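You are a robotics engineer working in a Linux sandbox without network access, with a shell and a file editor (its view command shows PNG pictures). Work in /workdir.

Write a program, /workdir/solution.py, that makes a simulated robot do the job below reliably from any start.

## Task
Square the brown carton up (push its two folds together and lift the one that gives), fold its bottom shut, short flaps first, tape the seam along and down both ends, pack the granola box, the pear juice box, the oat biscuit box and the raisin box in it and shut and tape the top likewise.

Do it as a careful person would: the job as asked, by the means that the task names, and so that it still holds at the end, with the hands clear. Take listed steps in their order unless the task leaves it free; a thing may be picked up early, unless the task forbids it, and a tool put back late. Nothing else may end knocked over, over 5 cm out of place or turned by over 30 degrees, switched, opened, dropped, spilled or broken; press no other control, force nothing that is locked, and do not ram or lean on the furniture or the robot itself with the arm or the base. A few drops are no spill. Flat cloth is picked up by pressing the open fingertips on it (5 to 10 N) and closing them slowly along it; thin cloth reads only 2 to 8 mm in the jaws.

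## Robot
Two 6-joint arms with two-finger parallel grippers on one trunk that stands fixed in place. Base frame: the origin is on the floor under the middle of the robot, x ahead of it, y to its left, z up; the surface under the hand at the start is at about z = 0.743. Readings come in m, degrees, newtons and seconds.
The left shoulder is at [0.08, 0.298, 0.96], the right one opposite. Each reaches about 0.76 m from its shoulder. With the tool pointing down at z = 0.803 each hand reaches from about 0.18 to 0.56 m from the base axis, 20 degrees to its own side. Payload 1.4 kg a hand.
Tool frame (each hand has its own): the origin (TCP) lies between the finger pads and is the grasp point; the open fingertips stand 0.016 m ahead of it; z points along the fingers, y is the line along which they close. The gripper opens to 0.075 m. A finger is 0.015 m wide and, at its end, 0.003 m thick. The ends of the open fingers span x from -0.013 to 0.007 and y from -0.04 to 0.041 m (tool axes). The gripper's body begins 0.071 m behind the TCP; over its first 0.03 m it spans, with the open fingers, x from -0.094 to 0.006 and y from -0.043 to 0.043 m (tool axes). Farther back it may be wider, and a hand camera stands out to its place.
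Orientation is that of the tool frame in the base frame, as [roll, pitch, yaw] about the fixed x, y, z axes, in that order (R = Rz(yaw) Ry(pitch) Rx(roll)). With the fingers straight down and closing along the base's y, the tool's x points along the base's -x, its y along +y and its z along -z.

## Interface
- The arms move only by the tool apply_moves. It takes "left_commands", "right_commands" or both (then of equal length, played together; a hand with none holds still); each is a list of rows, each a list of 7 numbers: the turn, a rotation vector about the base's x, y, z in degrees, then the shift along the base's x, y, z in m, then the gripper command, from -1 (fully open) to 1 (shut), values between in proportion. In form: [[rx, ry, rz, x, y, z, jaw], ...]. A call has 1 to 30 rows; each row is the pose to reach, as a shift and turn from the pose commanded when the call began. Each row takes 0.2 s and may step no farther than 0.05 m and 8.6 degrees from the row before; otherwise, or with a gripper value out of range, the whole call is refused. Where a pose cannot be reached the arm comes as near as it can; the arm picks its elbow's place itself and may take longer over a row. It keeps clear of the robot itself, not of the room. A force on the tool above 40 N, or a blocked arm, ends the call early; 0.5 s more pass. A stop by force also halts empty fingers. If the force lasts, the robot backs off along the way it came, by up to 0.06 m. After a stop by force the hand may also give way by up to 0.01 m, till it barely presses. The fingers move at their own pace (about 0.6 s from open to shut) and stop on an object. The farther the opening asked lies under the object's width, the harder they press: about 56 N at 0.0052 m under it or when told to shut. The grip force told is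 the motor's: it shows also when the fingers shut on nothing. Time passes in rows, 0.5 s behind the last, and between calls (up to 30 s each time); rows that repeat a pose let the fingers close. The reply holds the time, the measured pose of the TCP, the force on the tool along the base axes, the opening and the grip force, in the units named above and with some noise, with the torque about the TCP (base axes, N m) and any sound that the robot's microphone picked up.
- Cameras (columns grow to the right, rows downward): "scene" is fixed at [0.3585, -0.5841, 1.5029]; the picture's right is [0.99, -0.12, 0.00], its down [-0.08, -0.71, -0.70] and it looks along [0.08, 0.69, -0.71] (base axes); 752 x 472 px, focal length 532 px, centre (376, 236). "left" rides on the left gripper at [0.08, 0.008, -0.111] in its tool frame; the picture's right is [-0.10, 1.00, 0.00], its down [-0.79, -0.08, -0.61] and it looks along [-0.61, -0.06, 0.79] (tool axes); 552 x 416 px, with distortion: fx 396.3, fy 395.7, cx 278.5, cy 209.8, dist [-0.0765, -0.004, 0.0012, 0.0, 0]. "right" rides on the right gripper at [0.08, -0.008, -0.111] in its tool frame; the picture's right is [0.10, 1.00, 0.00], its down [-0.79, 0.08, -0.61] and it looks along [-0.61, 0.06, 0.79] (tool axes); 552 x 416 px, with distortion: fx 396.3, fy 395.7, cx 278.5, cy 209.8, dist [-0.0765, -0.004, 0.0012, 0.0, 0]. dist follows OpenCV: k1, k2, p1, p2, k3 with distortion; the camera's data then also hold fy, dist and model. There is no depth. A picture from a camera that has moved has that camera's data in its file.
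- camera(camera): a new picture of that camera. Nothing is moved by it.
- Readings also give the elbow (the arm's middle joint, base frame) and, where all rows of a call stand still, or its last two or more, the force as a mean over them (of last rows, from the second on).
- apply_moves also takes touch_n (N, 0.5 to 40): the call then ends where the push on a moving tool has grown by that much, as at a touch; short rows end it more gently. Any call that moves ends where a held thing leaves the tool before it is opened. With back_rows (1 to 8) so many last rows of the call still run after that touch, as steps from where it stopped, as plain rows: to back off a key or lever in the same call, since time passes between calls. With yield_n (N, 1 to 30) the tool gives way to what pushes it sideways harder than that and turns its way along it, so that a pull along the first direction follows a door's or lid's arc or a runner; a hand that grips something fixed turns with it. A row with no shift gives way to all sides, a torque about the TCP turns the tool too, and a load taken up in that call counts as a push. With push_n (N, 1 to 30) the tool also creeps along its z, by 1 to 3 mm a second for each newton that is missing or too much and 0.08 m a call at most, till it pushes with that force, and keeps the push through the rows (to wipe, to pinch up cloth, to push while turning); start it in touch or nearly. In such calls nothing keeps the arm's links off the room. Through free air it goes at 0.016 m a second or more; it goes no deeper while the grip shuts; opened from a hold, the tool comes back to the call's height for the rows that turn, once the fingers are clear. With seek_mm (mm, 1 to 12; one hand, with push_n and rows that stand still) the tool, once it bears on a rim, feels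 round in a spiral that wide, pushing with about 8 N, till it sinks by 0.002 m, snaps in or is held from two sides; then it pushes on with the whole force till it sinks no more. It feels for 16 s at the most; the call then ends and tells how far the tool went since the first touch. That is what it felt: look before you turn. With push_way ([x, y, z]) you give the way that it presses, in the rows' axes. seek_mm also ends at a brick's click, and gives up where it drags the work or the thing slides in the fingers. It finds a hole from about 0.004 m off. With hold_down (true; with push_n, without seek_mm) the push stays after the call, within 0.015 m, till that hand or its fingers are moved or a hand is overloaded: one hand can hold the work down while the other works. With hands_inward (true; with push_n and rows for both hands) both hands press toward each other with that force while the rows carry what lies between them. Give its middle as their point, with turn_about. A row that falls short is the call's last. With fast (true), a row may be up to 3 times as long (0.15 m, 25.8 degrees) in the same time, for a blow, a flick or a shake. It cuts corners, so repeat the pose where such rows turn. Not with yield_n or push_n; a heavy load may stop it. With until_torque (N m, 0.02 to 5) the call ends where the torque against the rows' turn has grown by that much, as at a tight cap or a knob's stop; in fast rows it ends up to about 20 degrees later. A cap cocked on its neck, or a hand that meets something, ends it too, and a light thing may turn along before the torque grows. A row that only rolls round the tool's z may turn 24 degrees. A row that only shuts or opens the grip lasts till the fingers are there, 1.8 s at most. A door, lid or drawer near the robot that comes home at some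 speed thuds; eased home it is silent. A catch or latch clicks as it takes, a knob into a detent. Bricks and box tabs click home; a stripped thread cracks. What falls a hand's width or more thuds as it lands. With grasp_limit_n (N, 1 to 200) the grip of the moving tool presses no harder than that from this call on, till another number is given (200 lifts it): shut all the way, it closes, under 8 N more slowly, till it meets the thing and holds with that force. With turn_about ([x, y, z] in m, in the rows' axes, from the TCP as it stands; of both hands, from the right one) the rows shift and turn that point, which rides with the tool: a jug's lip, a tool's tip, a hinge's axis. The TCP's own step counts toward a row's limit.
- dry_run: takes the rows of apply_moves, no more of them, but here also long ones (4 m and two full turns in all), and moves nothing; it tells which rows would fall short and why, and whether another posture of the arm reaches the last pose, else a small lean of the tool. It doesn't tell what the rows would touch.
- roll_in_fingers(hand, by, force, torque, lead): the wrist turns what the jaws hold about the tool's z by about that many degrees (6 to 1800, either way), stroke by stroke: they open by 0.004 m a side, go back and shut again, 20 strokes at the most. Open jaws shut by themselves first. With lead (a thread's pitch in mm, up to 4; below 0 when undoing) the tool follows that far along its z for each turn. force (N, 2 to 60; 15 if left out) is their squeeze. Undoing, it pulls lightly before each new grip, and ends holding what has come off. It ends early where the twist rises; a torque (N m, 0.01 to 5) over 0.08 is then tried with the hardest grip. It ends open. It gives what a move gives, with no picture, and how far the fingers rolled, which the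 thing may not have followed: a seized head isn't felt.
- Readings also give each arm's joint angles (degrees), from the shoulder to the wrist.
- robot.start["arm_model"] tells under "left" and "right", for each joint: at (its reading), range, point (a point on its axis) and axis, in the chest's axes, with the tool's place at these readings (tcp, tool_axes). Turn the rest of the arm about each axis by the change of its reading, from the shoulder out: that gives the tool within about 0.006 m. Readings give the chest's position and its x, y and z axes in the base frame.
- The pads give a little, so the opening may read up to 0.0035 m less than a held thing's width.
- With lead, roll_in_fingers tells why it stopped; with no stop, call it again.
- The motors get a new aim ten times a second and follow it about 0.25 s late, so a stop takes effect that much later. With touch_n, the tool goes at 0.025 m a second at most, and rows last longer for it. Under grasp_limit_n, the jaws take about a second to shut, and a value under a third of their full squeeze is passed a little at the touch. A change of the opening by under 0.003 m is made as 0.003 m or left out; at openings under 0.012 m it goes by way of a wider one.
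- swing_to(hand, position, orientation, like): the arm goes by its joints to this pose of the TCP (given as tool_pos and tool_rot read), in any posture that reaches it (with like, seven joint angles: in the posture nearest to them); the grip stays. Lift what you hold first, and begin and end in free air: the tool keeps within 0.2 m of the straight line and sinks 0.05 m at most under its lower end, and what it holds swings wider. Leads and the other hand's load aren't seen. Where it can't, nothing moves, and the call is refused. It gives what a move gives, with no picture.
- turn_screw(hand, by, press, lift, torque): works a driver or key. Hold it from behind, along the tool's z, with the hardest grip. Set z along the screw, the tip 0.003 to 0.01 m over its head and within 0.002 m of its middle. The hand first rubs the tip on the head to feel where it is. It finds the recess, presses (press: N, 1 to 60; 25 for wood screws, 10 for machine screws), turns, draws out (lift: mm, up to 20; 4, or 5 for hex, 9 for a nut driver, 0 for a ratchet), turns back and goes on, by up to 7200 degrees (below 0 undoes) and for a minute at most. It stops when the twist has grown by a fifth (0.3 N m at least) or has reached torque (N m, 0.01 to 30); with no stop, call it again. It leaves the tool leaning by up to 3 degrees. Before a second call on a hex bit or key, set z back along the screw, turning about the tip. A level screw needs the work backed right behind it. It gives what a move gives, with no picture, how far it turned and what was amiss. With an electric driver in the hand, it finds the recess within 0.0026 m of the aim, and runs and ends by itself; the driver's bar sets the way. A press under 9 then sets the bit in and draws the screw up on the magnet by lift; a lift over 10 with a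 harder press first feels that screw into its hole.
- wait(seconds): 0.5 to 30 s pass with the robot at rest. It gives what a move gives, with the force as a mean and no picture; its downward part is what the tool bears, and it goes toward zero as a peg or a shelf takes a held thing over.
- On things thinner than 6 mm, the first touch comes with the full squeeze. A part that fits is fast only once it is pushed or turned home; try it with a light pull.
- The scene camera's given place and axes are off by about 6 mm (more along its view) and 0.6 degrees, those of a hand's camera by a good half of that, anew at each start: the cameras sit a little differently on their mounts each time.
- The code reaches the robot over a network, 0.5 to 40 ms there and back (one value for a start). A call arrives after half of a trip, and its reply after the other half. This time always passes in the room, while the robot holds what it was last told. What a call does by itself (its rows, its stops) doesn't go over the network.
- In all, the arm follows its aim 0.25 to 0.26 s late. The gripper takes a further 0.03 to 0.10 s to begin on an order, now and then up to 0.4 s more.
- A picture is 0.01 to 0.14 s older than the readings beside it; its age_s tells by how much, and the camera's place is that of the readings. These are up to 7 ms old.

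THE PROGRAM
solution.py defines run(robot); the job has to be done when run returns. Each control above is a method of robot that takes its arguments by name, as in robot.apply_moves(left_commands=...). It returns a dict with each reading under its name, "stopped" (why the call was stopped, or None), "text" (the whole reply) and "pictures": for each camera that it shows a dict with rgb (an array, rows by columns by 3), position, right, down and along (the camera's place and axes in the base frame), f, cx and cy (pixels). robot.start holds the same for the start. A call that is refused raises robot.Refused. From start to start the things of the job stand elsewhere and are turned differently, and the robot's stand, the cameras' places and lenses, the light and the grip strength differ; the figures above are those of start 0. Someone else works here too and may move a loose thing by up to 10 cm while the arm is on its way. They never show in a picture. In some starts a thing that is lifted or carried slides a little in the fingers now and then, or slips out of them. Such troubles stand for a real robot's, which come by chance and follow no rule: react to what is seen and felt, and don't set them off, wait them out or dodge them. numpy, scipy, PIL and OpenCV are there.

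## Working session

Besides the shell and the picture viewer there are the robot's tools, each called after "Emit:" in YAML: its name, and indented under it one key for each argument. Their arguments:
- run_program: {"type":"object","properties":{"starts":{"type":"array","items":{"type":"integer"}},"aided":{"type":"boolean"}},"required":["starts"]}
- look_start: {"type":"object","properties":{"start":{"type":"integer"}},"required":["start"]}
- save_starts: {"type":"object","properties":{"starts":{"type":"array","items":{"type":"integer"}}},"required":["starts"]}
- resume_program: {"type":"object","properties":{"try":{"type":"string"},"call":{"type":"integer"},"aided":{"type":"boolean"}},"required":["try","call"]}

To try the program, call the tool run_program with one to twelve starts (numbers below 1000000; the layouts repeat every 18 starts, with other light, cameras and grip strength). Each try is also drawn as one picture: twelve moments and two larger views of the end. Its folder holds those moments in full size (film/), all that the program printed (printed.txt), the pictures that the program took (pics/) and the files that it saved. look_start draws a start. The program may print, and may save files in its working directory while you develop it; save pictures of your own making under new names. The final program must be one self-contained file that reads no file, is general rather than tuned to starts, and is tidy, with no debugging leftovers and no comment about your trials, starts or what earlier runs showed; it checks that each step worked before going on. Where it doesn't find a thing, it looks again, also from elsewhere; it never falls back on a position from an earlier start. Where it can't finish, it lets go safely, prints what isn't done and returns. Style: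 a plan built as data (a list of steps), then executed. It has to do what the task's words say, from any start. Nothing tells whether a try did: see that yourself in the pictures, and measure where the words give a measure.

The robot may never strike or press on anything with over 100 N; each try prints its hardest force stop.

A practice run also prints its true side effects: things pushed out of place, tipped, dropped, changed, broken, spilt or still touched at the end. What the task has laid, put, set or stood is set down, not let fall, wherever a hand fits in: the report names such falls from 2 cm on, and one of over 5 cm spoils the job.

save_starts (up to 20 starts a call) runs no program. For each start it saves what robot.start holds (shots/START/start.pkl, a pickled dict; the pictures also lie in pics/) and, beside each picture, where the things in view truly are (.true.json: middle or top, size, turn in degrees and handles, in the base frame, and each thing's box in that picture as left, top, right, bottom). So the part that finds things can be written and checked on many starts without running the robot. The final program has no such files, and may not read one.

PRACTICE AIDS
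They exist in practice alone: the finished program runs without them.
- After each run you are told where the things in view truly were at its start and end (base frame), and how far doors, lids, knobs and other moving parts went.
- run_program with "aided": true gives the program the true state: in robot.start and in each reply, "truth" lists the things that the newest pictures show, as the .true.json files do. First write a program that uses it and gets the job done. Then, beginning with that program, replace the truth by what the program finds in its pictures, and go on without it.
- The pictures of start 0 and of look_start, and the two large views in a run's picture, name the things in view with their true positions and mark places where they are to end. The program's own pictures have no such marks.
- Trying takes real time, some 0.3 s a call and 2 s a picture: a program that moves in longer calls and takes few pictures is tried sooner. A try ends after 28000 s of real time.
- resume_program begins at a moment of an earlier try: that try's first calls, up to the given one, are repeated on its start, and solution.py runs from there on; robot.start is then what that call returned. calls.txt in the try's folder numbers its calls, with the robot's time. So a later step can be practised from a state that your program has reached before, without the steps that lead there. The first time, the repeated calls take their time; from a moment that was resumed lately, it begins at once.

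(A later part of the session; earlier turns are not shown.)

```bash
cd /workdir; cat src/g_shift.py src/l_boxes.py
```

```text
# ---------------------------------------------------------------- moving the carton between two fingertips

ENOUGH = 0.02       # room to spare beyond which one posture is as good as another
HOLDABLE = 0.005    # the least room with which the fingertips hold the carton well


def slips(aims):
    """Which fingertips would meet the card with their narrow side, which does not grip."""
    return np.abs(aims.R[..., 0] @ unit(aims.force)) > 0.2


def side_of(carton, bearing, aside):
    """Where a fingertip meets the side of the carton that faces a bearing, and which way it pushes."""
    height = 0.0 if carton.flat else carton.centre[2] - carton.place[2] + 0.02 * abs(cos(carton.tip))
    spot = Rz(bearing) @ vec(1, aside, 0) * (carton if carton.flat else replace(carton, skew=0.0)).half_extent()
    return carton.place + Rz(carton.yaw) @ spot + height * UP, -direction(carton.yaw + bearing)


def two_tip_hold(bench, path, bearing, aside=0.0):
    """The best way for both hands to hold the carton along a path, the left one on the side facing a bearing."""
    robot, stages, least = bench.robot, [{} for _ in path], 1.0
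    swivel, dip, roll, share = combinations(range(-90, 91, 15), (25, 40, 55, 70, 85), (0, 180), (0, 0.5, 1))
    for hand, facing in (('left', bearing), ('right', bearing + 180)):
        tests = []
        for carton, stage in zip(path, stages):
            spot, inward = side_of(carton, facing, aside * SIDE[hand])
            R = slant(path[0].yaw + facing + 180 + swivel + share * (carton.yaw - path[0].yaw), dip)
            other = robot.arms['left'].joints(stage['left'])[0] if stage else None
            tests.append((Aim(spot, R @ Rz(heading(inward @ R) + 90 + roll), inward), bench.surroundings() + carton.blocks(), other))
        ends = [(aims.shifted(-0.03 * aims.force), *rest) for aims, *rest in (tests[0], tests[-1])]
        spare = robot.comfort(hand, tests + ends, 0.0)
        # A tip that leans into its push rises as the wrist gives, and would slip over a flat carton.
        awkward = np.abs(cos(swivel) * sin(2 * dip)) / 100 if path[0].flat else np.abs(dip - 45) / 30000
        best = np.argmax(np.minimum(spare, ENOUGH) - awkward - np.abs(swivel) / 30000)
        least = min(least, spare[best], bench.from_edge(ends[0][0].p) if path[0].flat else 1.0)
        for stage, (aims, *_) in zip(stages, tests):
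            stage[hand] = aims[best]
    return least, stages


def miss_between(carton, goal):
    return norm((carton.place - goal.place) * LEVEL) + 0.003 * abs(carton.yaw - goal.yaw)


def plan_shift(bench, goal):
    """The path that brings the carton nearest to the goal in one hold, and the hands' aims along it."""
    start, things = bench.carton, bench.surroundings()[1:]
    spots = [replace(goal, place=goal.place + vec(x, y, 0)) for x, y in ((0, 0), (-0.06, 0), (-0.1, 0.06))]
    paths = [[start.toward(spot, shift * min(1, k * haste), turn * k ** haste) for k in np.linspace(0, 1, 5)]
             for spot in spots for shift, turn, haste in zip(*combinations((1, 0.5), (1, 0.65, 0.35, 0), (1, 2)))]
    options, asides = [], (0, 0.65, -0.65) if start.flat else (0,)
    bearings = (90, 0, 180) if start.flat or start.tip != -90 else (90,)
    for path in sorted(paths, key=lambda path: miss_between(path[-1], goal)):
        gaps = [distance_to(things, carton.outline() + 0.01 * UP).min() for carton in path]
        if (min(gaps) < min(0.008, gaps[0] - 0.003) or bench.table.distance(path[-1].place - 0.1 * UP) > -0.07
                or miss_between(path[-1], goal) > 0.9 * miss_between(start, goal)):
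            continue
        for aside, bearing in itertools.product(asides, bearings):
            options.append((*two_tip_hold(bench, path, bearing, aside), path))
            if options[-1][0] > (3 if start.flat else 1) * HOLDABLE:
                return options[-1][1:]
    if not options or max(option[0] for option in options) < 0:
        raise Failed('there is no way to slide the carton')
    return max(options, key=lambda option: option[0])[1:]


def each(stage, change):
    return {hand: change(aim) for hand, aim in stage.items()}


def land_on_table(bench, stage):
    """Bring shut fingertips down on the table; gives how far above their aims they come to rest."""
    robot = bench.robot
    robot.travel(bench.obstacles(), 0.0, **each(stage, lambda aim: aim.shifted(0.07 * UP)))
    robot.move(step=0.012, rest=0, **each(stage, lambda aim: aim.shifted(0.035 * UP)))
    robot.move(step=0.004, rest=2, **each(stage, lambda aim: aim.shifted(-0.008 * UP)))
    return {hand: (robot.place(hand) - aim.p) * UP for hand, aim in stage.items()}


def shift_carton(bench, goal):
    """Slide and turn the carton on the table, as far toward the goal as one hold allows."""
    robot, carton = bench.robot, bench.carton
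    stages, path = plan_shift(bench, replace(carton, place=goal.place, yaw=goal.yaw))
    beside = each(stages[0], lambda aim: aim.shifted(-0.028 * aim.force))
    if carton.flat:
        rise = land_on_table(bench, beside)
        stages = [{hand: aim.shifted(rise[hand], aim.force) for hand, aim in stage.items()} for stage in stages]
    else:
        robot.travel(bench.obstacles(), 0.0, **beside)
    squeeze, press = (7, 3 * UP) if carton.flat else (3.5 + 2.5 * carton.based + len(bench.packed), ZERO)
    held = [each(stage, lambda aim: replace(aim, force=squeeze * aim.force - press)) for stage in stages]
    robot.follow([each(held[0], lambda aim: replace(aim, force=share * aim.force)) for share in np.linspace(0, 1, 8)], step=0.005)
    off, inward = {hand: robot.place(hand) - held[0][hand].p for hand in SIDE}, stages[0]['left'].force
    shoved = sum(off.values()) / 2 @ inward * inward
    ends = {hand: held[-1][hand].p + Rz(path[-1].yaw - carton.yaw) @ (off[hand] - shoved) for hand in SIDE}
    bench.carton = path[-1]
    robot.follow(held[1:], step=0.014)
    for _ in range(3):
        lag = {hand: (ends[hand] - robot.place(hand)) * LEVEL for hand in SIDE}
        print('      lag', *[(v * 1000).round() for v in lag.values()])
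        if not 0.004 < max(map(norm, lag.values())) < 0.07:
            break
        robot.move(step=0.008, **{hand: robot.aim(hand).shifted(lag[hand], robot.aim(hand).force) for hand in SIDE})
    robot.move(step=0.012, **each(stages[-1], lambda aim: aim.shifted(-0.03 * aim.force)))
    robot.move(rest=0, **each(stages[-1], lambda aim: aim.shifted(0.03 * (UP - aim.force))))
    bench.look()


# ---------------------------------------------------------------- moving the boxes on the table

BOX_LEAN, BOX_OFFSET = combinations((0, 10, 20, 25, 30, 35, 40, 45), (-0.015, 0, 0.015))


def box_grasps(name):
    """Grasps across a box's width, the fingers leaning toward its x."""
    return Grasp(vec(BOX_OFFSET, 0, max(SIZE[name][2] - 0.008, 0.021)), Ry(180 - BOX_LEAN))


def both_ways(box):
    return [box, replace(box, yaw=box.yaw + 180)]


def ease_of_grasps(bench, box):
    return ease_of(bench, 'left', box, box_grasps(box.name))


def free_spots(bench, box, x, y, yaw):
    """How far a box would stay from all other things and from the table's edge at each of many poses."""
    along, across = combinations(np.linspace(-0.5, 0.5, 5), (-0.5, 0, 0.5))
    points = vec(x, y, bench.z + 0.01)[:, None] + turned(Rz(yaw)[..., None, :, :], vec(along, across, 0) * SIZE[box.name])
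    others = bench.surroundings(box.name)[1:] + [bench.carton.footprint()]
    return np.minimum(distance_to(others, points), 3 * bench.from_edge(points)).min(axis=-1)


def drag_aim(bench, hand, thing, shift):
    """The merit of the best way for shut fingertips to slide a thing by a shift, and their aim; 0 where there is none."""
    dip, roll, swivel = combinations((30, 35, 40, 50, 60, 80, 100, 120), (-90, -70, 0, 70, 90), (-20, 0, 20))
    outward = unit((thing.place - ARM_BASE[hand]) * LEVEL)
    spots = SIZE[thing.name] * (UP + np.clip((dip[:, None] - 80) / 200, -0.1, 0.2) * outward @ Rz(thing.yaw))
    aims = Aim(thing.at(ROLL + 0.027 * UP if thing.name == GUN else spots), slant(heading(outward) + swivel, dip, roll), -UP)
    obstacles = bench.obstacles(thing.name)
    stages = [(aims.shifted(by), obstacles) for by in (0.04 * UP, -0.012 * unit(shift), shift / 2, shift)]
    spare = bench.robot.comfort(hand, stages, 0.0) - slips(aims)
    merit = (spare > 0.004) * (1 + np.minimum(spare, ENOUGH) - (np.abs(dip - 80) + np.abs(swivel)) / 10000)
    return merit.max(), aims[merit.argmax()]


def drags_for(bench, box):
    """Ways to slide a box with fingertips on its top, as (goal, hand, aim); first those that leave it easiest to grasp."""
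    options = []
    for length, azimuth in zip(*combinations((0.04, 0.08, 0.12, 0.16, 0.2, 0.25), range(0, 360, 20))):
        shift = length * direction(azimuth)
        x, y, _ = (box.place + np.linspace(0, 1, 8)[:, None] * shift).T
        gaps = free_spots(bench, box, x, y, box.yaw)
        if gaps.min() < min(0.01, gaps[0] - 0.002) or gaps[-1] < 0.01:
            continue
        goal = replace(box, place=box.place + shift)
        ease = min(max(ease_of_grasps(bench, way).max() for way in both_ways(goal)), ENOUGH)
        for hand in SIDE:
            merit, aim = drag_aim(bench, hand, box, shift)
            if merit:
                options.append((merit + ease - length / 100, goal, hand, aim))
    return [option[1:] for option in sorted(options, key=lambda option: -option[0])]


def drag(bench, goal, hand, aim, press=5):
    """Slide a thing to a goal with shut fingertips that press on its top at an aim.

    The strokes are short and begin behind that place, so that fingertips which slip neither tip it over nor drop off it.
    Fingers that lean into the stroke wedge themselves down, so they are pressed less.
    """
    robot, name, origin = bench.robot, goal.name, bench.things[goal.name]
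    look_at(bench, hand, name)
    thing = still_there(bench, origin)
    robot.travel(bench.obstacles(), 0.0, **{hand: aim.shifted(thing.place - origin.place + 0.04 * UP)})
    robot.settle(hand)
    for _ in range(2 + int(norm(goal.place - origin.place) / 0.02)):
        stroke = (goal.place - thing.place) * min(1, 0.03 / norm(goal.place - thing.place))
        start = aim.shifted(thing.place - origin.place - 0.4 * stroke)
        robot.move(step=0.015, rest=0, **{hand: start.shifted(0.018 * UP)})
        force = press * np.interp(aim.R[:, 2] @ unit(stroke), (0, 0.5), (1, 0.4)) * (unit(stroke) / 3 - UP)
        robot.move(step=0.004, rest=0, **{hand: [start.shifted(ZERO, -share * UP) for share in (0, 0.7, 1.4)]})
        robot.move(step=0.006, **{hand: [start.shifted(share * stroke - 0.002 * UP, force) for share in (0.25, 1)]})
        robot.move(step=0.015, **{hand: start.shifted(stroke + 0.035 * UP)})
        bench.things[name] = replace(thing, place=thing.place + stroke)
        bench.spot(name, [bench.view(hand), bench.view('scene')])
        astray, thing = norm(bench.things[name].place - thing.place - stroke / 2) > 0.03, bench.things[name]
        if astray or norm(goal.place - thing.place) < 0.009:
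            break
    look_at(bench, hand, name)


def carry_for(bench, box, suits):
    """How the left hand can carry a box to a place that suits, as (the box, grasp, goal); None where it cannot."""
    ease = [ease_of_grasps(bench, way) for way in both_ways(box)]
    x, y, aside = combinations(np.arange(0.2, 0.72, 0.025), np.arange(-0.15, 0.7, 0.02), range(-60, 91, 30))
    reach = vec(x, y, 0) - ARM_BASE['left'] * LEVEL
    gaps = free_spots(bench, box, x, y, heading(reach) + aside)
    merit = (3 * np.minimum(gaps, 0.04) + np.minimum(y, 0.27) - np.maximum(np.abs(norm(reach) - 0.42), 0.08)
             - np.abs(aside) / 2000 - 0.1 * norm(vec(x, y, bench.z) - box.place))
    for i in [i for i in np.argsort(-merit) if gaps[i] > 0.02][:400 if np.max(ease) > 0.004 else 0]:
        goal = Thing(box.name, vec(x[i], y[i], bench.z), heading(reach[i]) + aside[i])
        spare = np.minimum(ease, ease_of_grasps(bench, goal) - 0.005)
        if spare.max() > 0.004 and suits(goal):
            way, best = np.unravel_index(np.argmax(np.minimum(spare, ENOUGH) - np.abs(BOX_OFFSET) / 5 - BOX_LEAN / 30000), spare.shape)
            return both_ways(box)[way], box_grasps(box.name)[best], goal
    return None


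def move_box(bench, name, suits):
    """Bring a box to where suits(box) holds, if possible within easy reach of the left hand; tells whether it is there."""
    for _ in range(4):
        box = bench.things[name]
        if carry := carry_for(bench, box, suits):
            bench.things[name], grasp, goal = carry
            pick_up(bench, 'left', name, grasp)
            put_down(bench, 'left', grasp, goal)
            return True
        drags = drags_for(bench, box)
        within_grasp = max(ease_of_grasps(bench, way).max() for way in both_ways(box)) > 0.004
        chosen = next(itertools.chain((way for way in drags[:6] if suits(way[0]) or carry_for(bench, way[0], suits)),
                                      (way for way in drags[6:] if suits(way[0])), () if within_grasp else drags), None)
        if chosen is None:
            return False
        drag(bench, *chosen)
        if suits(bench.things[name]):
            return True
    return False
```

```bash
cd /workdir; cat src/k_tape.py src/y_plan.py; cat mk.py; cat dev/harness.py | head -120
```

```text
# ---------------------------------------------------------------- taping

GUN_LEAN, GUN_ROLL = vec(10, 0, -12, 22, 34, 10, -10, -25), vec(0, 0, 0, 0, 0, 180, 180, 180)
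CARRYING = Grasp(vec(np.where(GUN_ROLL, -0.065, -0.08), HANDLE[1], 0.025), Ry(180 - GUN_LEAN) @ Rz(GUN_ROLL))
TAPING = Grasp(vec(-0.06, HANDLE[1], 0.025), Ry(170) @ Rz(180))     # the only one with which the roller gets round
HANGING = np.array([[0, 0, -1], [0, -1, 0], [-1, 0, 0]])            # the gun's axes over a seam that runs along y
TAPE_WIDTH = 0.048
TAPE_DOWN = 0.059                                                   # how far the roller goes down each end


def roller_at(carton, along, down, bearing, lean, force=0.0, gap=0.0):
    """The aim for the roller on the seam; it lies off the carton by `bearing` from straight up.

    At the left end the hand dips, which keeps its camera above the robot's body.
    """
    normal = carton.R @ vec(0, sin(bearing), cos(bearing))
    spot = carton.at(0, along * (LENGTH + CARD) / 2, (HEIGHT + CARD) / 2 - down) + (ROLLER_RADIUS + gap) * normal
    R = carton.R @ Ry(11 * (bearing > 0)) @ Rx(lean) @ HANGING @ TAPING.R
    return Aim(spot, R, -force * normal, TAPING.in_tool(ROLLER))


# The roller's way as (along, down, bearing, lean, force, gap). It eases off round the edges, where it would shoot ahead.
BEFORE_THE_END, IN_SIGHT = (-1, -0.04, -90, 28, 0, 0.04), (-0.5, 0, 0, 5, 0, 0.035)
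UP_THE_END = [(-1, TAPE_DOWN, -90, 32, 5), (-1, 0.035, -90, 32, 5), (-1, 0.011, -90, 32, 4)]
ONTO_THE_TOP = [(-1, 0.003, -90, 32, 1), (-1, -0.008, -90, 32, 0)]
FIRST_HALF = [(-0.9, 0, 0, 30, 0, 0.008), (-0.9, 0, 0, 30, 3), (-0.88, 0, 0, 28, 7),
              (-0.7, 0, 0, 16, 7), (-0.45, 0, 0, 3, 7), (-0.2, 0, 0, 0, 7)]
SECOND_HALF = [(0.15, 0, 0, 0, 7), (0.42, 0, 0, -9, 7), (0.64, 0, 0, -26, 7)]
OFF_THE_TOP = [(0.8, 0, 0, -35, 7), (0.92, 0, 0, -42, 5), (0.96, 0, 0, -47, 0),
               (1, -0.004, 90, -52, 0, 0.012), (1, 0.02, 90, -52, 0, 0.014)]
DOWN_THE_END = [(1, down, 90, -52, 5.5) for down in (0.02, 0.04, TAPE_DOWN, 0.035, 0.008)]


class Roller:
    """Runs the roller along the carton: it gives way across the surface and keeps to its line along it."""

    def __init__(self, bench):
        self.bench, self.point, self.felt, self.trim = bench, TAPING.in_tool(ROLLER), ZERO, ZERO

    def at(self, *mark, **how):
        return replace(roller_at(self.bench.carton, *mark, **how), point=self.point)

    def sight(self):
        """Find where the roller really hangs, by the orange tape on it; the left camera looks along the seam."""
        robot = self.bench.robot
        robot.move(step=0.015, turn=5, right=self.at(*IN_SIGHT))
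        robot.settle('right')
        view = self.bench.glance((0.004, 1.5, 0.5, 0.1))[0][0]
        x, z = np.meshgrid(np.arange(-40, 41) * 0.002, np.arange(-25, 26) * 0.002)
        offsets = turned(self.bench.carton.R, vec(x, 0, z))
        orange = sample(view.tones, view.project(robot.place('right') + offsets))[..., 1:].sum(axis=-1) > 0.85
        orange &= z > -IN_SIGHT[-1]
        band = (np.abs(x) < TAPE_WIDTH / 2) & (np.abs(z) < ROLLER_RADIUS)
        beside = (np.abs(x) < TAPE_WIDTH / 2 + 0.01) & (np.abs(z + 0.005) < ROLLER_RADIUS + 0.005) & ~band
        match = cv2.filter2D(np.float32(orange), -1, np.float32(band) - beside) / band.sum()
        print('      sight %.2f' % match.max(), x.ravel()[match.argmax()], z.ravel()[match.argmax()])
        offset = offsets.reshape(-1, 3)[match.argmax()]
        if match.max() < 0.5 or norm(offset) > 0.04:
            raise Failed('the tape gun sits askew in the jaws')
        self.point = self.point + offset @ robot.aim('right').R

    def go(self, *marks):
        aims = [self.at(*mark) for mark in marks]
        self.bench.robot.move(step=0.007, turn=5, right=[aim.shifted(self.felt + self.trim, aim.force) for aim in aims])

    def reaches(self, mark):
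        """Go to a mark, and learn from where the roller gets to."""
        aim, normal = self.at(*mark), self.bench.carton.R @ Rx(-mark[2]) @ UP
        self.go(mark)
        miss = self.bench.robot.place('right') - aim.p - self.felt
        across = (miss @ normal) * normal
        roller_report(self, mark, miss)
        if norm(miss - across) > 0.016 or norm(across) > 0.03:
            self.trim = ZERO
            return False
        if norm(aim.force) > 4.5:
            self.felt = np.clip(self.felt + 0.6 * across, -0.02, 0.02)
        self.trim = self.trim - 0.6 * miss
        self.trim = self.trim - (self.trim @ normal) * normal
        return norm(across) < 0.016

    def run(self, marks):
        """Where the roller catches or slips, it is brought to the mark without pressure and pressed on again."""
        for mark in marks:
            if not any(self.reaches(aim) and aim is mark for aim in (mark, mark, (*mark[:4], 0, 0.018), mark, mark)):
                raise Failed('the roller has left its line')


def seam_holds(bench, carton):
    """The room to spare for taping, and how the left hand holds the flaps down for each half of the seam."""
    robot, around = bench.imagined().robot, bench.surroundings(GUN)
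    robot.arms['right'].carry(*load_of(GUN, TAPING))
    robot.arms['right'].opening = 0.0
    choices = [((0, 0.075), (-90, 55, 0), combinations((0, -15, 15, 30), (0, 10, -7), (0,)), FULL_OPENING,
                UP_THE_END[::2] + FIRST_HALF[1::2]),
               ((0.07, 0.05), (-150, 25, -70), combinations(range(-15, 61, 15), (0, 10, 20, -7), (0, 35, 70)), 0.0,
                SECOND_HALF[::2] + OFF_THE_TOP[2:4] + DOWN_THE_END[2:3])]
    shut, holds, least = around + carton.shut().blocks(), [], 1.0
    for spot, posture, changes, opening, marks in choices:
        robot.arms['left'].opening = opening
        aims = Aim(carton.at(*spot, HEIGHT / 2 + CARD), carton.R @ slant(*(vec(*changes) + posture).T))
        way = [roller_at(carton, *mark) for mark in marks]
        spare = robot.comfort('left', [(aims, shut)] + [(aims, [], robot.arms['right'].joints(aim)[0]) for aim in way])
        best = np.argmax(np.minimum(spare, ENOUGH) - norm(vec(*changes)) / 10000)
        least = min(least, spare[best], robot.comfort('right', [(aim, around) for aim in way])[0])
        holds.append(aims[best])
    return least, holds


def room_to_tape(bench, carton):
    return seam_holds(bench, carton)[0]


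def room_round_gun(bench, guns):
    """How far the gun would stay from all other things and from the table's edge at each of many poses."""
    parts = np.array([guns.place + turned(Rz(guns.yaw), part) for part in (HANDLE - 0.02 * EX, ROLL, ROLLER)])
    others = bench.surroundings(GUN)[1:] + [bench.carton.footprint()]
    return np.minimum(distance_to(others, parts) - 0.06, bench.from_edge(parts) - 0.01).min(axis=0)


def draw_gun_near(bench):
    """Slide the gun, with fingertips on its roll, to where its handle is easier to reach."""
    gun, shifts = bench.things[GUN], 0.07 * direction(np.arange(0, 360, 15))
    guns = replace(gun, place=gun.place + shifts)
    ease = np.max([ease_of(bench, 'right', guns, grasp) for grasp in CARRYING], axis=0)
    for shift in shifts[np.argsort(-np.minimum(ease, room_round_gun(bench, guns)))][:8]:
        merit, aim = drag_aim(bench, 'right', gun, shift)
        if merit:
            drag(bench, replace(gun, place=gun.place + shift), 'right', aim, 8)
            return
    raise Failed('the tape gun is out of reach')


def move_gun(bench, guns, merit):
    """Carry the gun to the best of many poses, among those that one grasp can bring it to."""
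    for _ in range(5):
        if ease_of(bench, 'right', bench.things[GUN], CARRYING).max() < 0.004:
            draw_gun_near(bench)
    spare = np.array([np.minimum(now, ease_of(bench, 'right', guns, grasp) if now > 0 else np.zeros(len(merit)))
                      for now, grasp in zip(ease_of(bench, 'right', bench.things[GUN], CARRYING), CARRYING)])
    score = np.where(spare > 0.003, merit + np.minimum(spare, 0.014) - np.abs(GUN_LEAN - 10)[:, None] / 20000, -np.inf)
    grasp, best = np.unravel_index(np.argmax(score), score.shape)
    if score.max() == -np.inf:
        raise Failed('there is no place for the tape gun')
    pick_up(bench, 'right', GUN, CARRYING[grasp])
    put_down(bench, 'right', CARRYING[grasp], Thing(GUN, guns.place[best], guns.yaw[best]))


def lay_gun_ready(bench):
    """Lay the gun where the right hand can take it for taping, out of the carton's way."""
    if ease_of(bench, 'right', bench.things[GUN], TAPING)[0] < 0.002:
        x, y, yaw = combinations(np.arange(0.15, 0.63, 0.025), np.arange(-0.7, -0.14, 0.025), range(-10, 141, 10))
        guns = Thing(GUN, vec(x, y, bench.z), yaw)
        spare = np.minimum(ease_of(bench, 'right', guns, TAPING), room_round_gun(bench, guns))
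        move_gun(bench, guns, np.where(spare > 0.003, np.minimum(spare, 0.014) - 0.02 * np.hypot(x - 0.4, y + 0.52), -np.inf))


def put_gun_back(bench):
    """Lay the gun where it was found, or as near to that as the arm reaches."""
    gun, home = bench.things[GUN], bench.gun_home
    if norm(gun.place - home.place) > 0.02 or abs(wrap(gun.yaw - home.yaw)) > 12:
        x, y, turn = combinations(np.arange(-10, 11) / 100, np.arange(-10, 11) / 100, range(-20, 21, 10))
        move_gun(bench, Thing(GUN, home.place + vec(x, y, 0), wrap(home.yaw + turn)), -2 * np.hypot(x, y) - np.abs(turn) / 500)


def tape_contrast(carton, views, marks):
    """How much more orange or shiny than the card beside them places on the seam look; -1 where no view shows them."""
    along, down, bearing = np.transpose(marks)
    normals = turned(carton.R, vec(0, sin(bearing), cos(bearing)))
    points = carton.at(vec(-0.04, -0.008, 0.008, 0.04)[:, None], along * (LENGTH + CARD) / 2, (HEIGHT + CARD) / 2 - down)
    contrast = np.full(len(marks), -1.0)
    for view in views:
        tones = sample(view.tones, view.project(points))
        shine, red, yellow = tones.T @ vec(-0.5, 0.5, 0.5, -0.5)
        on_card = view.shows(points).all(axis=0) & (np.ptp(tones[..., 0], axis=0) < 0.8)
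        seen = on_card & (np.sum(unit(view.place - points[1]) * normals, axis=-1) > 0.3)
        contrast = np.maximum(contrast, np.where(seen, red + yellow + 1.7 * np.maximum(shine, 0), -1))
    print('      contrast', *(contrast * 100).round().astype(int))
    return contrast


def check_tape(bench):
    """Look for bare places along the seam and down its left end."""
    centre = bench.carton.centre
    bench.robot.travel(bench.obstacles(), 0.0, left=bench.lookout('left', centre), right=bench.lookout('right', centre + 0.12 * UP))
    views, _ = bench.glance((0.01, 4, 0.5, 0.1), [bench.carton, bench.carton.sprung()])
    marks = [(along, 0, 0) for along in np.linspace(-0.9, 0.9, 19)] + [(1, down, 90) for down in (0.015, 0.027, 0.04)]
    contrast = tape_contrast(bench.carton, views, marks)
    if np.any(contrast[contrast > -1] < 0.07):
        raise Failed('the seam is not taped all the way')


def tape_seam(bench):
    """Run the gun up the right end, along the seam and down the left end, while the left hand holds the flaps down.

    No camera sees the right end, so there the tape has to be heard coming off the roll.
    """
    bring_carton(bench, TAPING_PLACE, room_to_tape)
    lay_gun_ready(bench)
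    robot, carton = bench.robot, bench.carton
    both, edge = seam_holds(bench, carton)[1]
    pick_up(bench, 'right', GUN, TAPING)
    roller = Roller(bench)
    robot.travel(bench.obstacles(GUN), pace=0.8, right=roller.at(*BEFORE_THE_END))
    robot.travel(bench.obstacles(GUN), FULL_OPENING, left=both.shifted(0.08 * UP))
    robot.move(step=0.01, left=[both.shifted(0.025 * UP, -10 * UP), both.shifted(ZERO, -21 * UP)])
    bench.carton = carton.shut()
    roller.sight()
    robot.move(step=0.02, turn=5, right=[roller.at(*BEFORE_THE_END), roller.at(*UP_THE_END[0][:4], gap=0.03)])
    robot.settle('right')
    robot.heard = ''
    roller.run(UP_THE_END)
    bench.tape_begun |= robot.heard.count('rip') > 1
    if not bench.tape_begun:
        raise Failed('the tape does not take')
    roller.go(*ONTO_THE_TOP)
    roller.run(FIRST_HALF)
    robot.move(left=both.shifted(0.04 * UP))
    robot.travel(bench.obstacles(GUN), 0.0, left=edge.shifted(0.035 * UP))
    robot.move(step=0.01, left=[edge.shifted(0.004 * UP), edge.shifted(ZERO, -15 * UP)])
    roller.felt = roller.felt * UP
    roller.run(SECOND_HALF)
    roller.go(*OFF_THE_TOP)
    roller.run(DOWN_THE_END)
    robot.move(step=0.012, right=roller.at(*DOWN_THE_END[-1][:4], gap=0.035))
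    robot.move(left=edge.shifted(0.04 * UP))
    robot.travel(bench.obstacles(GUN), FULL_OPENING, left=bench.lookout('left', carton.centre, 45))
    put_down(bench, 'right', TAPING, bench.things[GUN])
    check_tape(bench)
    bench.tape_begun = False


# ---------------------------------------------------------------- the plan

ATTEMPTS = 8


def back_off(bench, hand):
    """Draw a hand out of whatever it is at, always toward more room."""
    robot = bench.robot
    obstacles = bench.surroundings(*bench.held) + (bench.carton.blocks(solid=False) if bench.carton else [])
    aims = [robot.aim(hand).shifted(ZERO)]
    ways = unit(vec(*combinations((-1, 0, 1), (-1, 0, 1), (0.1, 1))))
    for _ in range(8):
        options = aims[-1].shifted(0.025 * ways)
        spare = robot.comfort(hand, [(options, obstacles, robot.arms[OTHER[hand]].q)])
        best = np.argmax(spare + 0.01 * ways @ (UP - options.R[:, 2]) - (robot.arms[hand].joints(options)[1] < 0))
        if robot.arms[hand].joints(options[best])[1] < 0:
            break
        aims.append(options[best])
        if spare[best] > 0.055:
            break
    robot.relax(hand)
    robot.move(step=0.012, **{hand: aims})


def recover(bench):
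    """After a mishap: draw back, put down what is still held, and find what has moved."""
    robot, carton = bench.robot, bench.carton
    over_opening = carton and carton.based and not carton.tip and carton.footprint().distance(robot.place('left')) < 0.03
    for hand, arm in robot.arms.items():
        if not arm.weight and 0.001 < robot.opening(hand) < 0.045:
            robot.grip(**{hand: robot.opening(hand) + 0.03})
        back_off(bench, hand)
    for name, (hand, grasp) in list(bench.held.items()):
        if robot.opening(hand) > 0.015:
            put_down(bench, hand, grasp, bench.things[name])
        else:
            let_go(bench, name)
            if not bench.search(name) and name in BOXES and over_opening:
                note_packed(bench, name)
    if carton:
        unsure = [name for name, angle in carton.flaps.items() if angle < 75 and not carton.tip]
        bench.look(guesses=[carton, carton.sprung()], flaps=unsure)


def look_round(bench):
    bench.survey()


def clear_hands(bench):
    robot = bench.robot
    for name, (hand, _) in list(bench.held.items()):
        lower(robot, hand, robot.aim(hand).shifted((bench.z + 0.02 - robot.aim(hand).tcp[2]) * UP))
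        let_go(bench, name)
        back_off(bench, hand)
    robot.travel(bench.obstacles(), FULL_OPENING, **{hand: bench.resting(hand) for hand in SIDE})


PLAN = [('look the table over', look_round),
        ('square the carton up', square_up),
        ('stand it up, bottom uppermost', stand_up),
        ('fold the short bottom flaps', fold_short_flaps),
        ('fold the long bottom flaps', fold_long_flaps),
        ('tape the bottom', tape_seam),
        ('turn the carton over', turn_over),
        *(('pack a box', pack_a_box) for _ in BOXES),
        ('fold the short top flaps', fold_short_flaps),
        ('fold the long top flaps', fold_long_flaps),
        ('tape the top', tape_seam),
        ('put the tape gun back', put_gun_back),
        ('draw the hands clear', clear_hands)]


def works(bench, what, action):
    try:
        action(bench)
    except (Failed, ValueError, bench.robot.api.Refused) as mishap:
        print(f'{what}: {mishap}')
        return False
    return True


def carry_out(bench, what, action):
    for _ in range(ATTEMPTS):
        if works(bench, what, action):
            return True
        if not any(works(bench, 'recover', recover) for _ in range(3)):
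            break
    return False


def run(robot):
    bench = Bench(robot)
    for i, step in enumerate(PLAN):
        if not carry_out(bench, *step):
            works(bench, *PLAN[-1])
            print('Not done:', '; '.join(what for what, _ in PLAN[i:-1]))
            return
import sys,pickle,glob,json,zlib,os,numpy as np
# [UNTIL=mark] mk.py exp START | mk.py exp runNo[_startN] markName  -> solution.py (experiment) + offline reach check; prints the call to resume from
s=''.join(open(f).read() for f in sorted(glob.glob('src/[a-y]_*.py')))+open('dev/harness.py').read()+''.join(open('dev/%s.py'%e).read() for e in sys.argv[1].split(','))
L=None
if len(sys.argv)>3:
    d=glob.glob('runs/%s*'%sys.argv[2])[0]; n=int(d.split('start')[1])
    L=[x for x in pickle.load(open(d+'/log.pkl','rb')) if x[0]==sys.argv[3]][-1]
    c=[l.split() for l in open(d+'/calls.txt') if l[0].isdigit()]
    print(d,[x[0] for x in c if abs(float(x[1])-L[1])<0.11 and x[3]!='camera'])
    s+='\nSTATE=%r\n'%((os.environ.get('AS',L[0]),zlib.compress(L[2])),)
else: n=int(sys.argv[2])
if os.environ.get('UNTIL'): s+='\nUNTIL=%r\n'%os.environ['UNTIL']
open('solution.py','w').write(s)
if os.environ.get('NOFAKE'): sys.exit()
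import solution as S
exec(open('dev/fake.py').read())
S.run(Fake(n,L))

# ---- experiment harness
import os as _os, pickle as _pk, io as _io, contextlib as _cl, traceback as _tb, time as _time, zlib as _zl
np.set_printoptions(precision=3, suppress=True, linewidth=170)
def freeze(x):
    if isinstance(x,dict): return {k:freeze(v) for k,v in x.items() if k not in ('api','pictures') and not callable(v)}
    if isinstance(x,(list,tuple)): return type(x)(freeze(v) for v in x)
    if type(x).__name__ in ('Bench','Robot','Arm','Aim','Eyes','Thing','Carton','Block','View','Fit','Grasp'): return {'__c':type(x).__name__,**freeze({k:v for k,v in vars(x).items() if k not in ('tones','free')})}
    return x
def thaw(x):
    if isinstance(x,(list,tuple)): return type(x)(thaw(v) for v in x)
    if not isinstance(x,dict): return x
    d={k:thaw(v) for k,v in x.items() if k!='__c'}
    if '__c' not in x: return d
    o=object.__new__(globals()[x['__c']]); vars(o).update(d); return o
class Spy:
    """logs calls, keeps truth"""
    def __init__(s,api):
        s.api=api; s.Refused=api.Refused; s.start=api.start; s.T={}; s.fresh={}; s.now={}; s.log=[]; s.bot=None; s.verbose=False; s.pics=[]; s.looks=[]; s.fake=type(api).__name__=='Fake'
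        if 'left_tool_pos' not in s.start: s.start=api.wait(seconds=0.5)
        s.note(s.start); s.t=s.start['time_s']
    def note(s,r):
        s.fresh={x['name']:x for x in r.get('truth') or []}; s.T.update(s.fresh)
    def camera(s,**k):
        r=s.api.camera(**k); s.note(r); s.now.update(s.fresh); s.pics.append([k['camera'],s.t,dict(s.fresh)]); return r
    def __getattr__(s,n):
        def f(**k):
            r=getattr(s.api,n)(**k); s.t=r.get('time_s',s.t); s.now={}
            ex=[l for l in r['text'].split('\n') if not l.startswith(('left_','right_','chest','time_s','left joints','right joints','stops so far'))]
            if ex and 'heard: rip' not in ex[0]: print('   !! %.1f'%s.t,n,ex)
            if n=='apply_moves' and s.verbose and not s.fake:
                for h in SIDE:
                    if h+'_commands' in k:
                        a=s.bot.arms[h]; s.bot.reply=r; p=s.bot.place(h)
                        print('  t=%.1f'%s.t,h[0],p,'err',((p-a.aim.p)*1000).round(),'F',np.round(r[h+'_wrist_force']),'op',r[h+'_opening'])
            return r
        return f
def mark(B,name):
    a=B.robot.api; a.log.append((name,a.t,_pk.dumps((freeze(B),a.T)))); print('== mark',name,a.t,'cpu %.0f'%(_time.process_time()-_T0))
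def truth_of(T,c):
    """true centre (xy), yaw, skew near the believed carton c"""
    g=lambda n:T.get('brown carton'+n); P=lambda n:vec(*g(n)['centre']); o={}
    for a,b in (('',' back wall'),(' left wall',' right wall')):
        if g(a) and g(b): o['p']=(P(a)+P(b))/2
    for n in (' left wall',' right wall'):
        if g(n) and 'now' in g(n): o['wall']=g(n)['now']
    if g(' back wall') and 'wall' not in o: o['wall']=180-g(' back wall')['now']
    for n in (' front top flap',' back top flap',' front bottom flap',' back bottom flap'):
        if g(n) and 'axis' in g(n): o['yaw']=c.yaw+wrap(heading(vec(*g(n)['axis']))-90-c.yaw,180)
    if 'p' not in o and 'yaw' in o:
        for n in (' left wall',' right wall'):
            if g(n): d=direction(o['yaw']+90); o['p']=P(n)-d*np.sign((P(n)-c.centre)@d)*0.12
    return o
def flaps_of(T): return ' '.join('%s=%g'%(''.join(w[0] for w in n.split()[2:4]),round(t['now'])) for n,t in sorted(T.items()) if 'now' in t and abs(t['now'])>1.5 and 'flap' in n)
def report(B,fit=None):
    a=B.robot.api; c=B.carton; o=truth_of(a.now,c)
    print('   %s#%d t=%.0f'%('see' if fit else 'peek',len(a.pics),a.t),*((c.place[:2],'yaw %.0f skew %.0f'%(c.yaw,c.skew),' '.join('%s%.0f'%(k[0],v) for k,v in c.flaps.items()),'sup %.2f/%d'%(fit.support,fit.evidence)) if fit else ()),
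          '| err',((c.centre-o['p'])*1000).round() if 'p' in o else '?','%.0f'%(c.yaw-o['yaw']) if 'yaw' in o else '?','wall',o.get('wall'),flaps_of(a.now))
def peek(B,*cams):
    if B.robot.api.fake: return
    for c in cams or ('scene',): B.view(c)
    report(B)
_view=Bench.view
def _v(B,camera):
    v=_view(B,camera); a=B.robot.api; a.pics[-1].append(dict(op=B.robot.opening(camera) if camera in SIDE else 0,balls=v.balls,white=B.eyes.white[camera].copy(),error=v.error_from(B.eyes.faults[camera]),faults=B.eyes.faults[camera],read=v.read,carton=freeze(B.carton),things=freeze(B.things))); return v
Bench.view=_v
_glance=Bench.glance
def _g(B,*a,**k):
    api=B.robot.api
    if api.fake: return [],Fit(0,np.zeros((3,6)),1,100)
    api.looks.append((len(api.pics),freeze((B.carton,a,k)))); fit=None
    try: views,fit=_glance(B,*a,**k)
    finally: report(B,fit)
    return views,fit
Bench.glance=_g
def errs_of(B,only=None):
    T=B.robot.api.T; o=[]
    for n,t in B.things.items():
        if only and n!=only: continue
        x=T.get({GUN:'red tape gun'}.get(n,n))
        if x: o.append('%s %.0f,%.0f,%.0f'%(n[:4],*(t.place-vec(*x['centre']))[:2]*1000,wrap(t.yaw-x['yaw'],180 if 'box' in n else 360)))
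    return ' | '.join(o)+''.join(' | z %.0f'%((B.z-x['foot_top_z'][0])*1000) for n,x in T.items() if 'pear' in n)
def run(api):
    global _T0; _T0=_time.process_time()
    spy=Spy(api); B=Bench(spy); f=_io.StringIO(); done=None
    if 'STATE' in globals():
        done,blob=STATE; S,T=_pk.loads(_zl.decompress(blob)); spy.T={**T,**spy.T}; old=thaw(S)
        for h in SIDE: vars(B.robot.arms[h]).update(vars(old.robot.arms[h]))
        vars(old).setdefault('last_seen',old.carton); del old.robot; vars(old).pop('stations',0); vars(B).update(vars(old))
    spy.bot=B.robot; globals()['_B']=B
    if spy.fake: api.prepare(B)
    with _cl.redirect_stdout(f):
        try: main(B,done)
        except Exception: print(''.join([l[:170]+'\n' for l in _tb.format_exc().splitlines() if l.strip(' ~^')][-7:]))
        mark(B,'end')
    if spy.fake: print(f.getvalue()[-int(_os.environ.get('V',1500)):] if 'V' in _os.environ or 'Error' in f.getvalue() or 'Failed' in f.getvalue() else 'kinematics ok, cpu %.0f'%(_time.process_time()-_T0)); return
    open('out.txt','w').write(f.getvalue()); _pk.dump(spy.log,open('log.pkl','wb')); _pk.dump((spy.pics,spy.looks),open('pics.pkl','wb'))
NAMES='survey square stand shorts longs tape flip pack1 pack2 pack3 pack4 shorts2 longs2 tape2 home clear'.split()
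def main(B,done):
    for n,step in list(zip(NAMES,PLAN))[NAMES.index(done)+1 if done in NAMES else 0:]:
        if not carry_out(B,*step): print('GAVE UP (Failed) at',n); break
        mark(B,n)
        if n=='survey': print(errs_of(B),*[a.offsets.round(1) for a in B.robot.arms.values()]); report(B)
        if n==globals().get('UNTIL'): break

def roller_report(r,m,miss):
    B=r.bench; a=B.robot.api
    if a.fake: return
    if m[2]%90==0: B.view('left'); B.view('scene')
    R=B.carton.R; o=truth_of(a.now,B.carton); mm=lambda v:(v@R*1000).round().astype(int); g=a.now.get('red tape gun'); p,Rr=forward('right',B.robot.posture('right'))
    print('   roll',m,'miss',mm(miss),'felt',mm(r.felt),'trim',mm(r.trim),'moved',mm(o['p']-B.carton.centre) if 'p' in o else '','%.0f'%(o.get('yaw',np.nan)-B.carton.yaw),
          'gun',mm(vec(*g['centre'])-p-Rr@TAPING.in_tool(vec(0,0,.029))) if g else '',' '.join(x for x in flaps_of(a.now).split() if x[-3:]!='=90'),B.robot.heard[getattr(r,'n',0):].replace('heard:','')); r.n=len(B.robot.heard)
def felt(r,h):
    a=r.arms[h]; q=inverse(h,*r.reading(h))[0]; lag=inverse(h,a.command.p,a.command.R)[0]-q
    J=np.array([lean_for(h,q,e,a.aim.point) for e in np.eye(3)]).T
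    return np.linalg.lstsq(J/friction(q)[:,None],lag/friction(q),rcond=None)[0]
def tips(B,*x):
    c=B.carton; o=truth_of(B.robot.api.now,c); p0=o.get('p',c.centre); r=B.robot
    if not r.api.fake: print('      ',np.round(x,1),' | '.join('%s at %s miss %s F %s'%(h[0],(((r.place(h)-p0)@c.R-UP*HEIGHT/2)*1000).round(),((r.place(h)-r.aim(h).p)@c.R*1000).round(),(felt(r,h)@c.R).round(1)) for h in SIDE))
```

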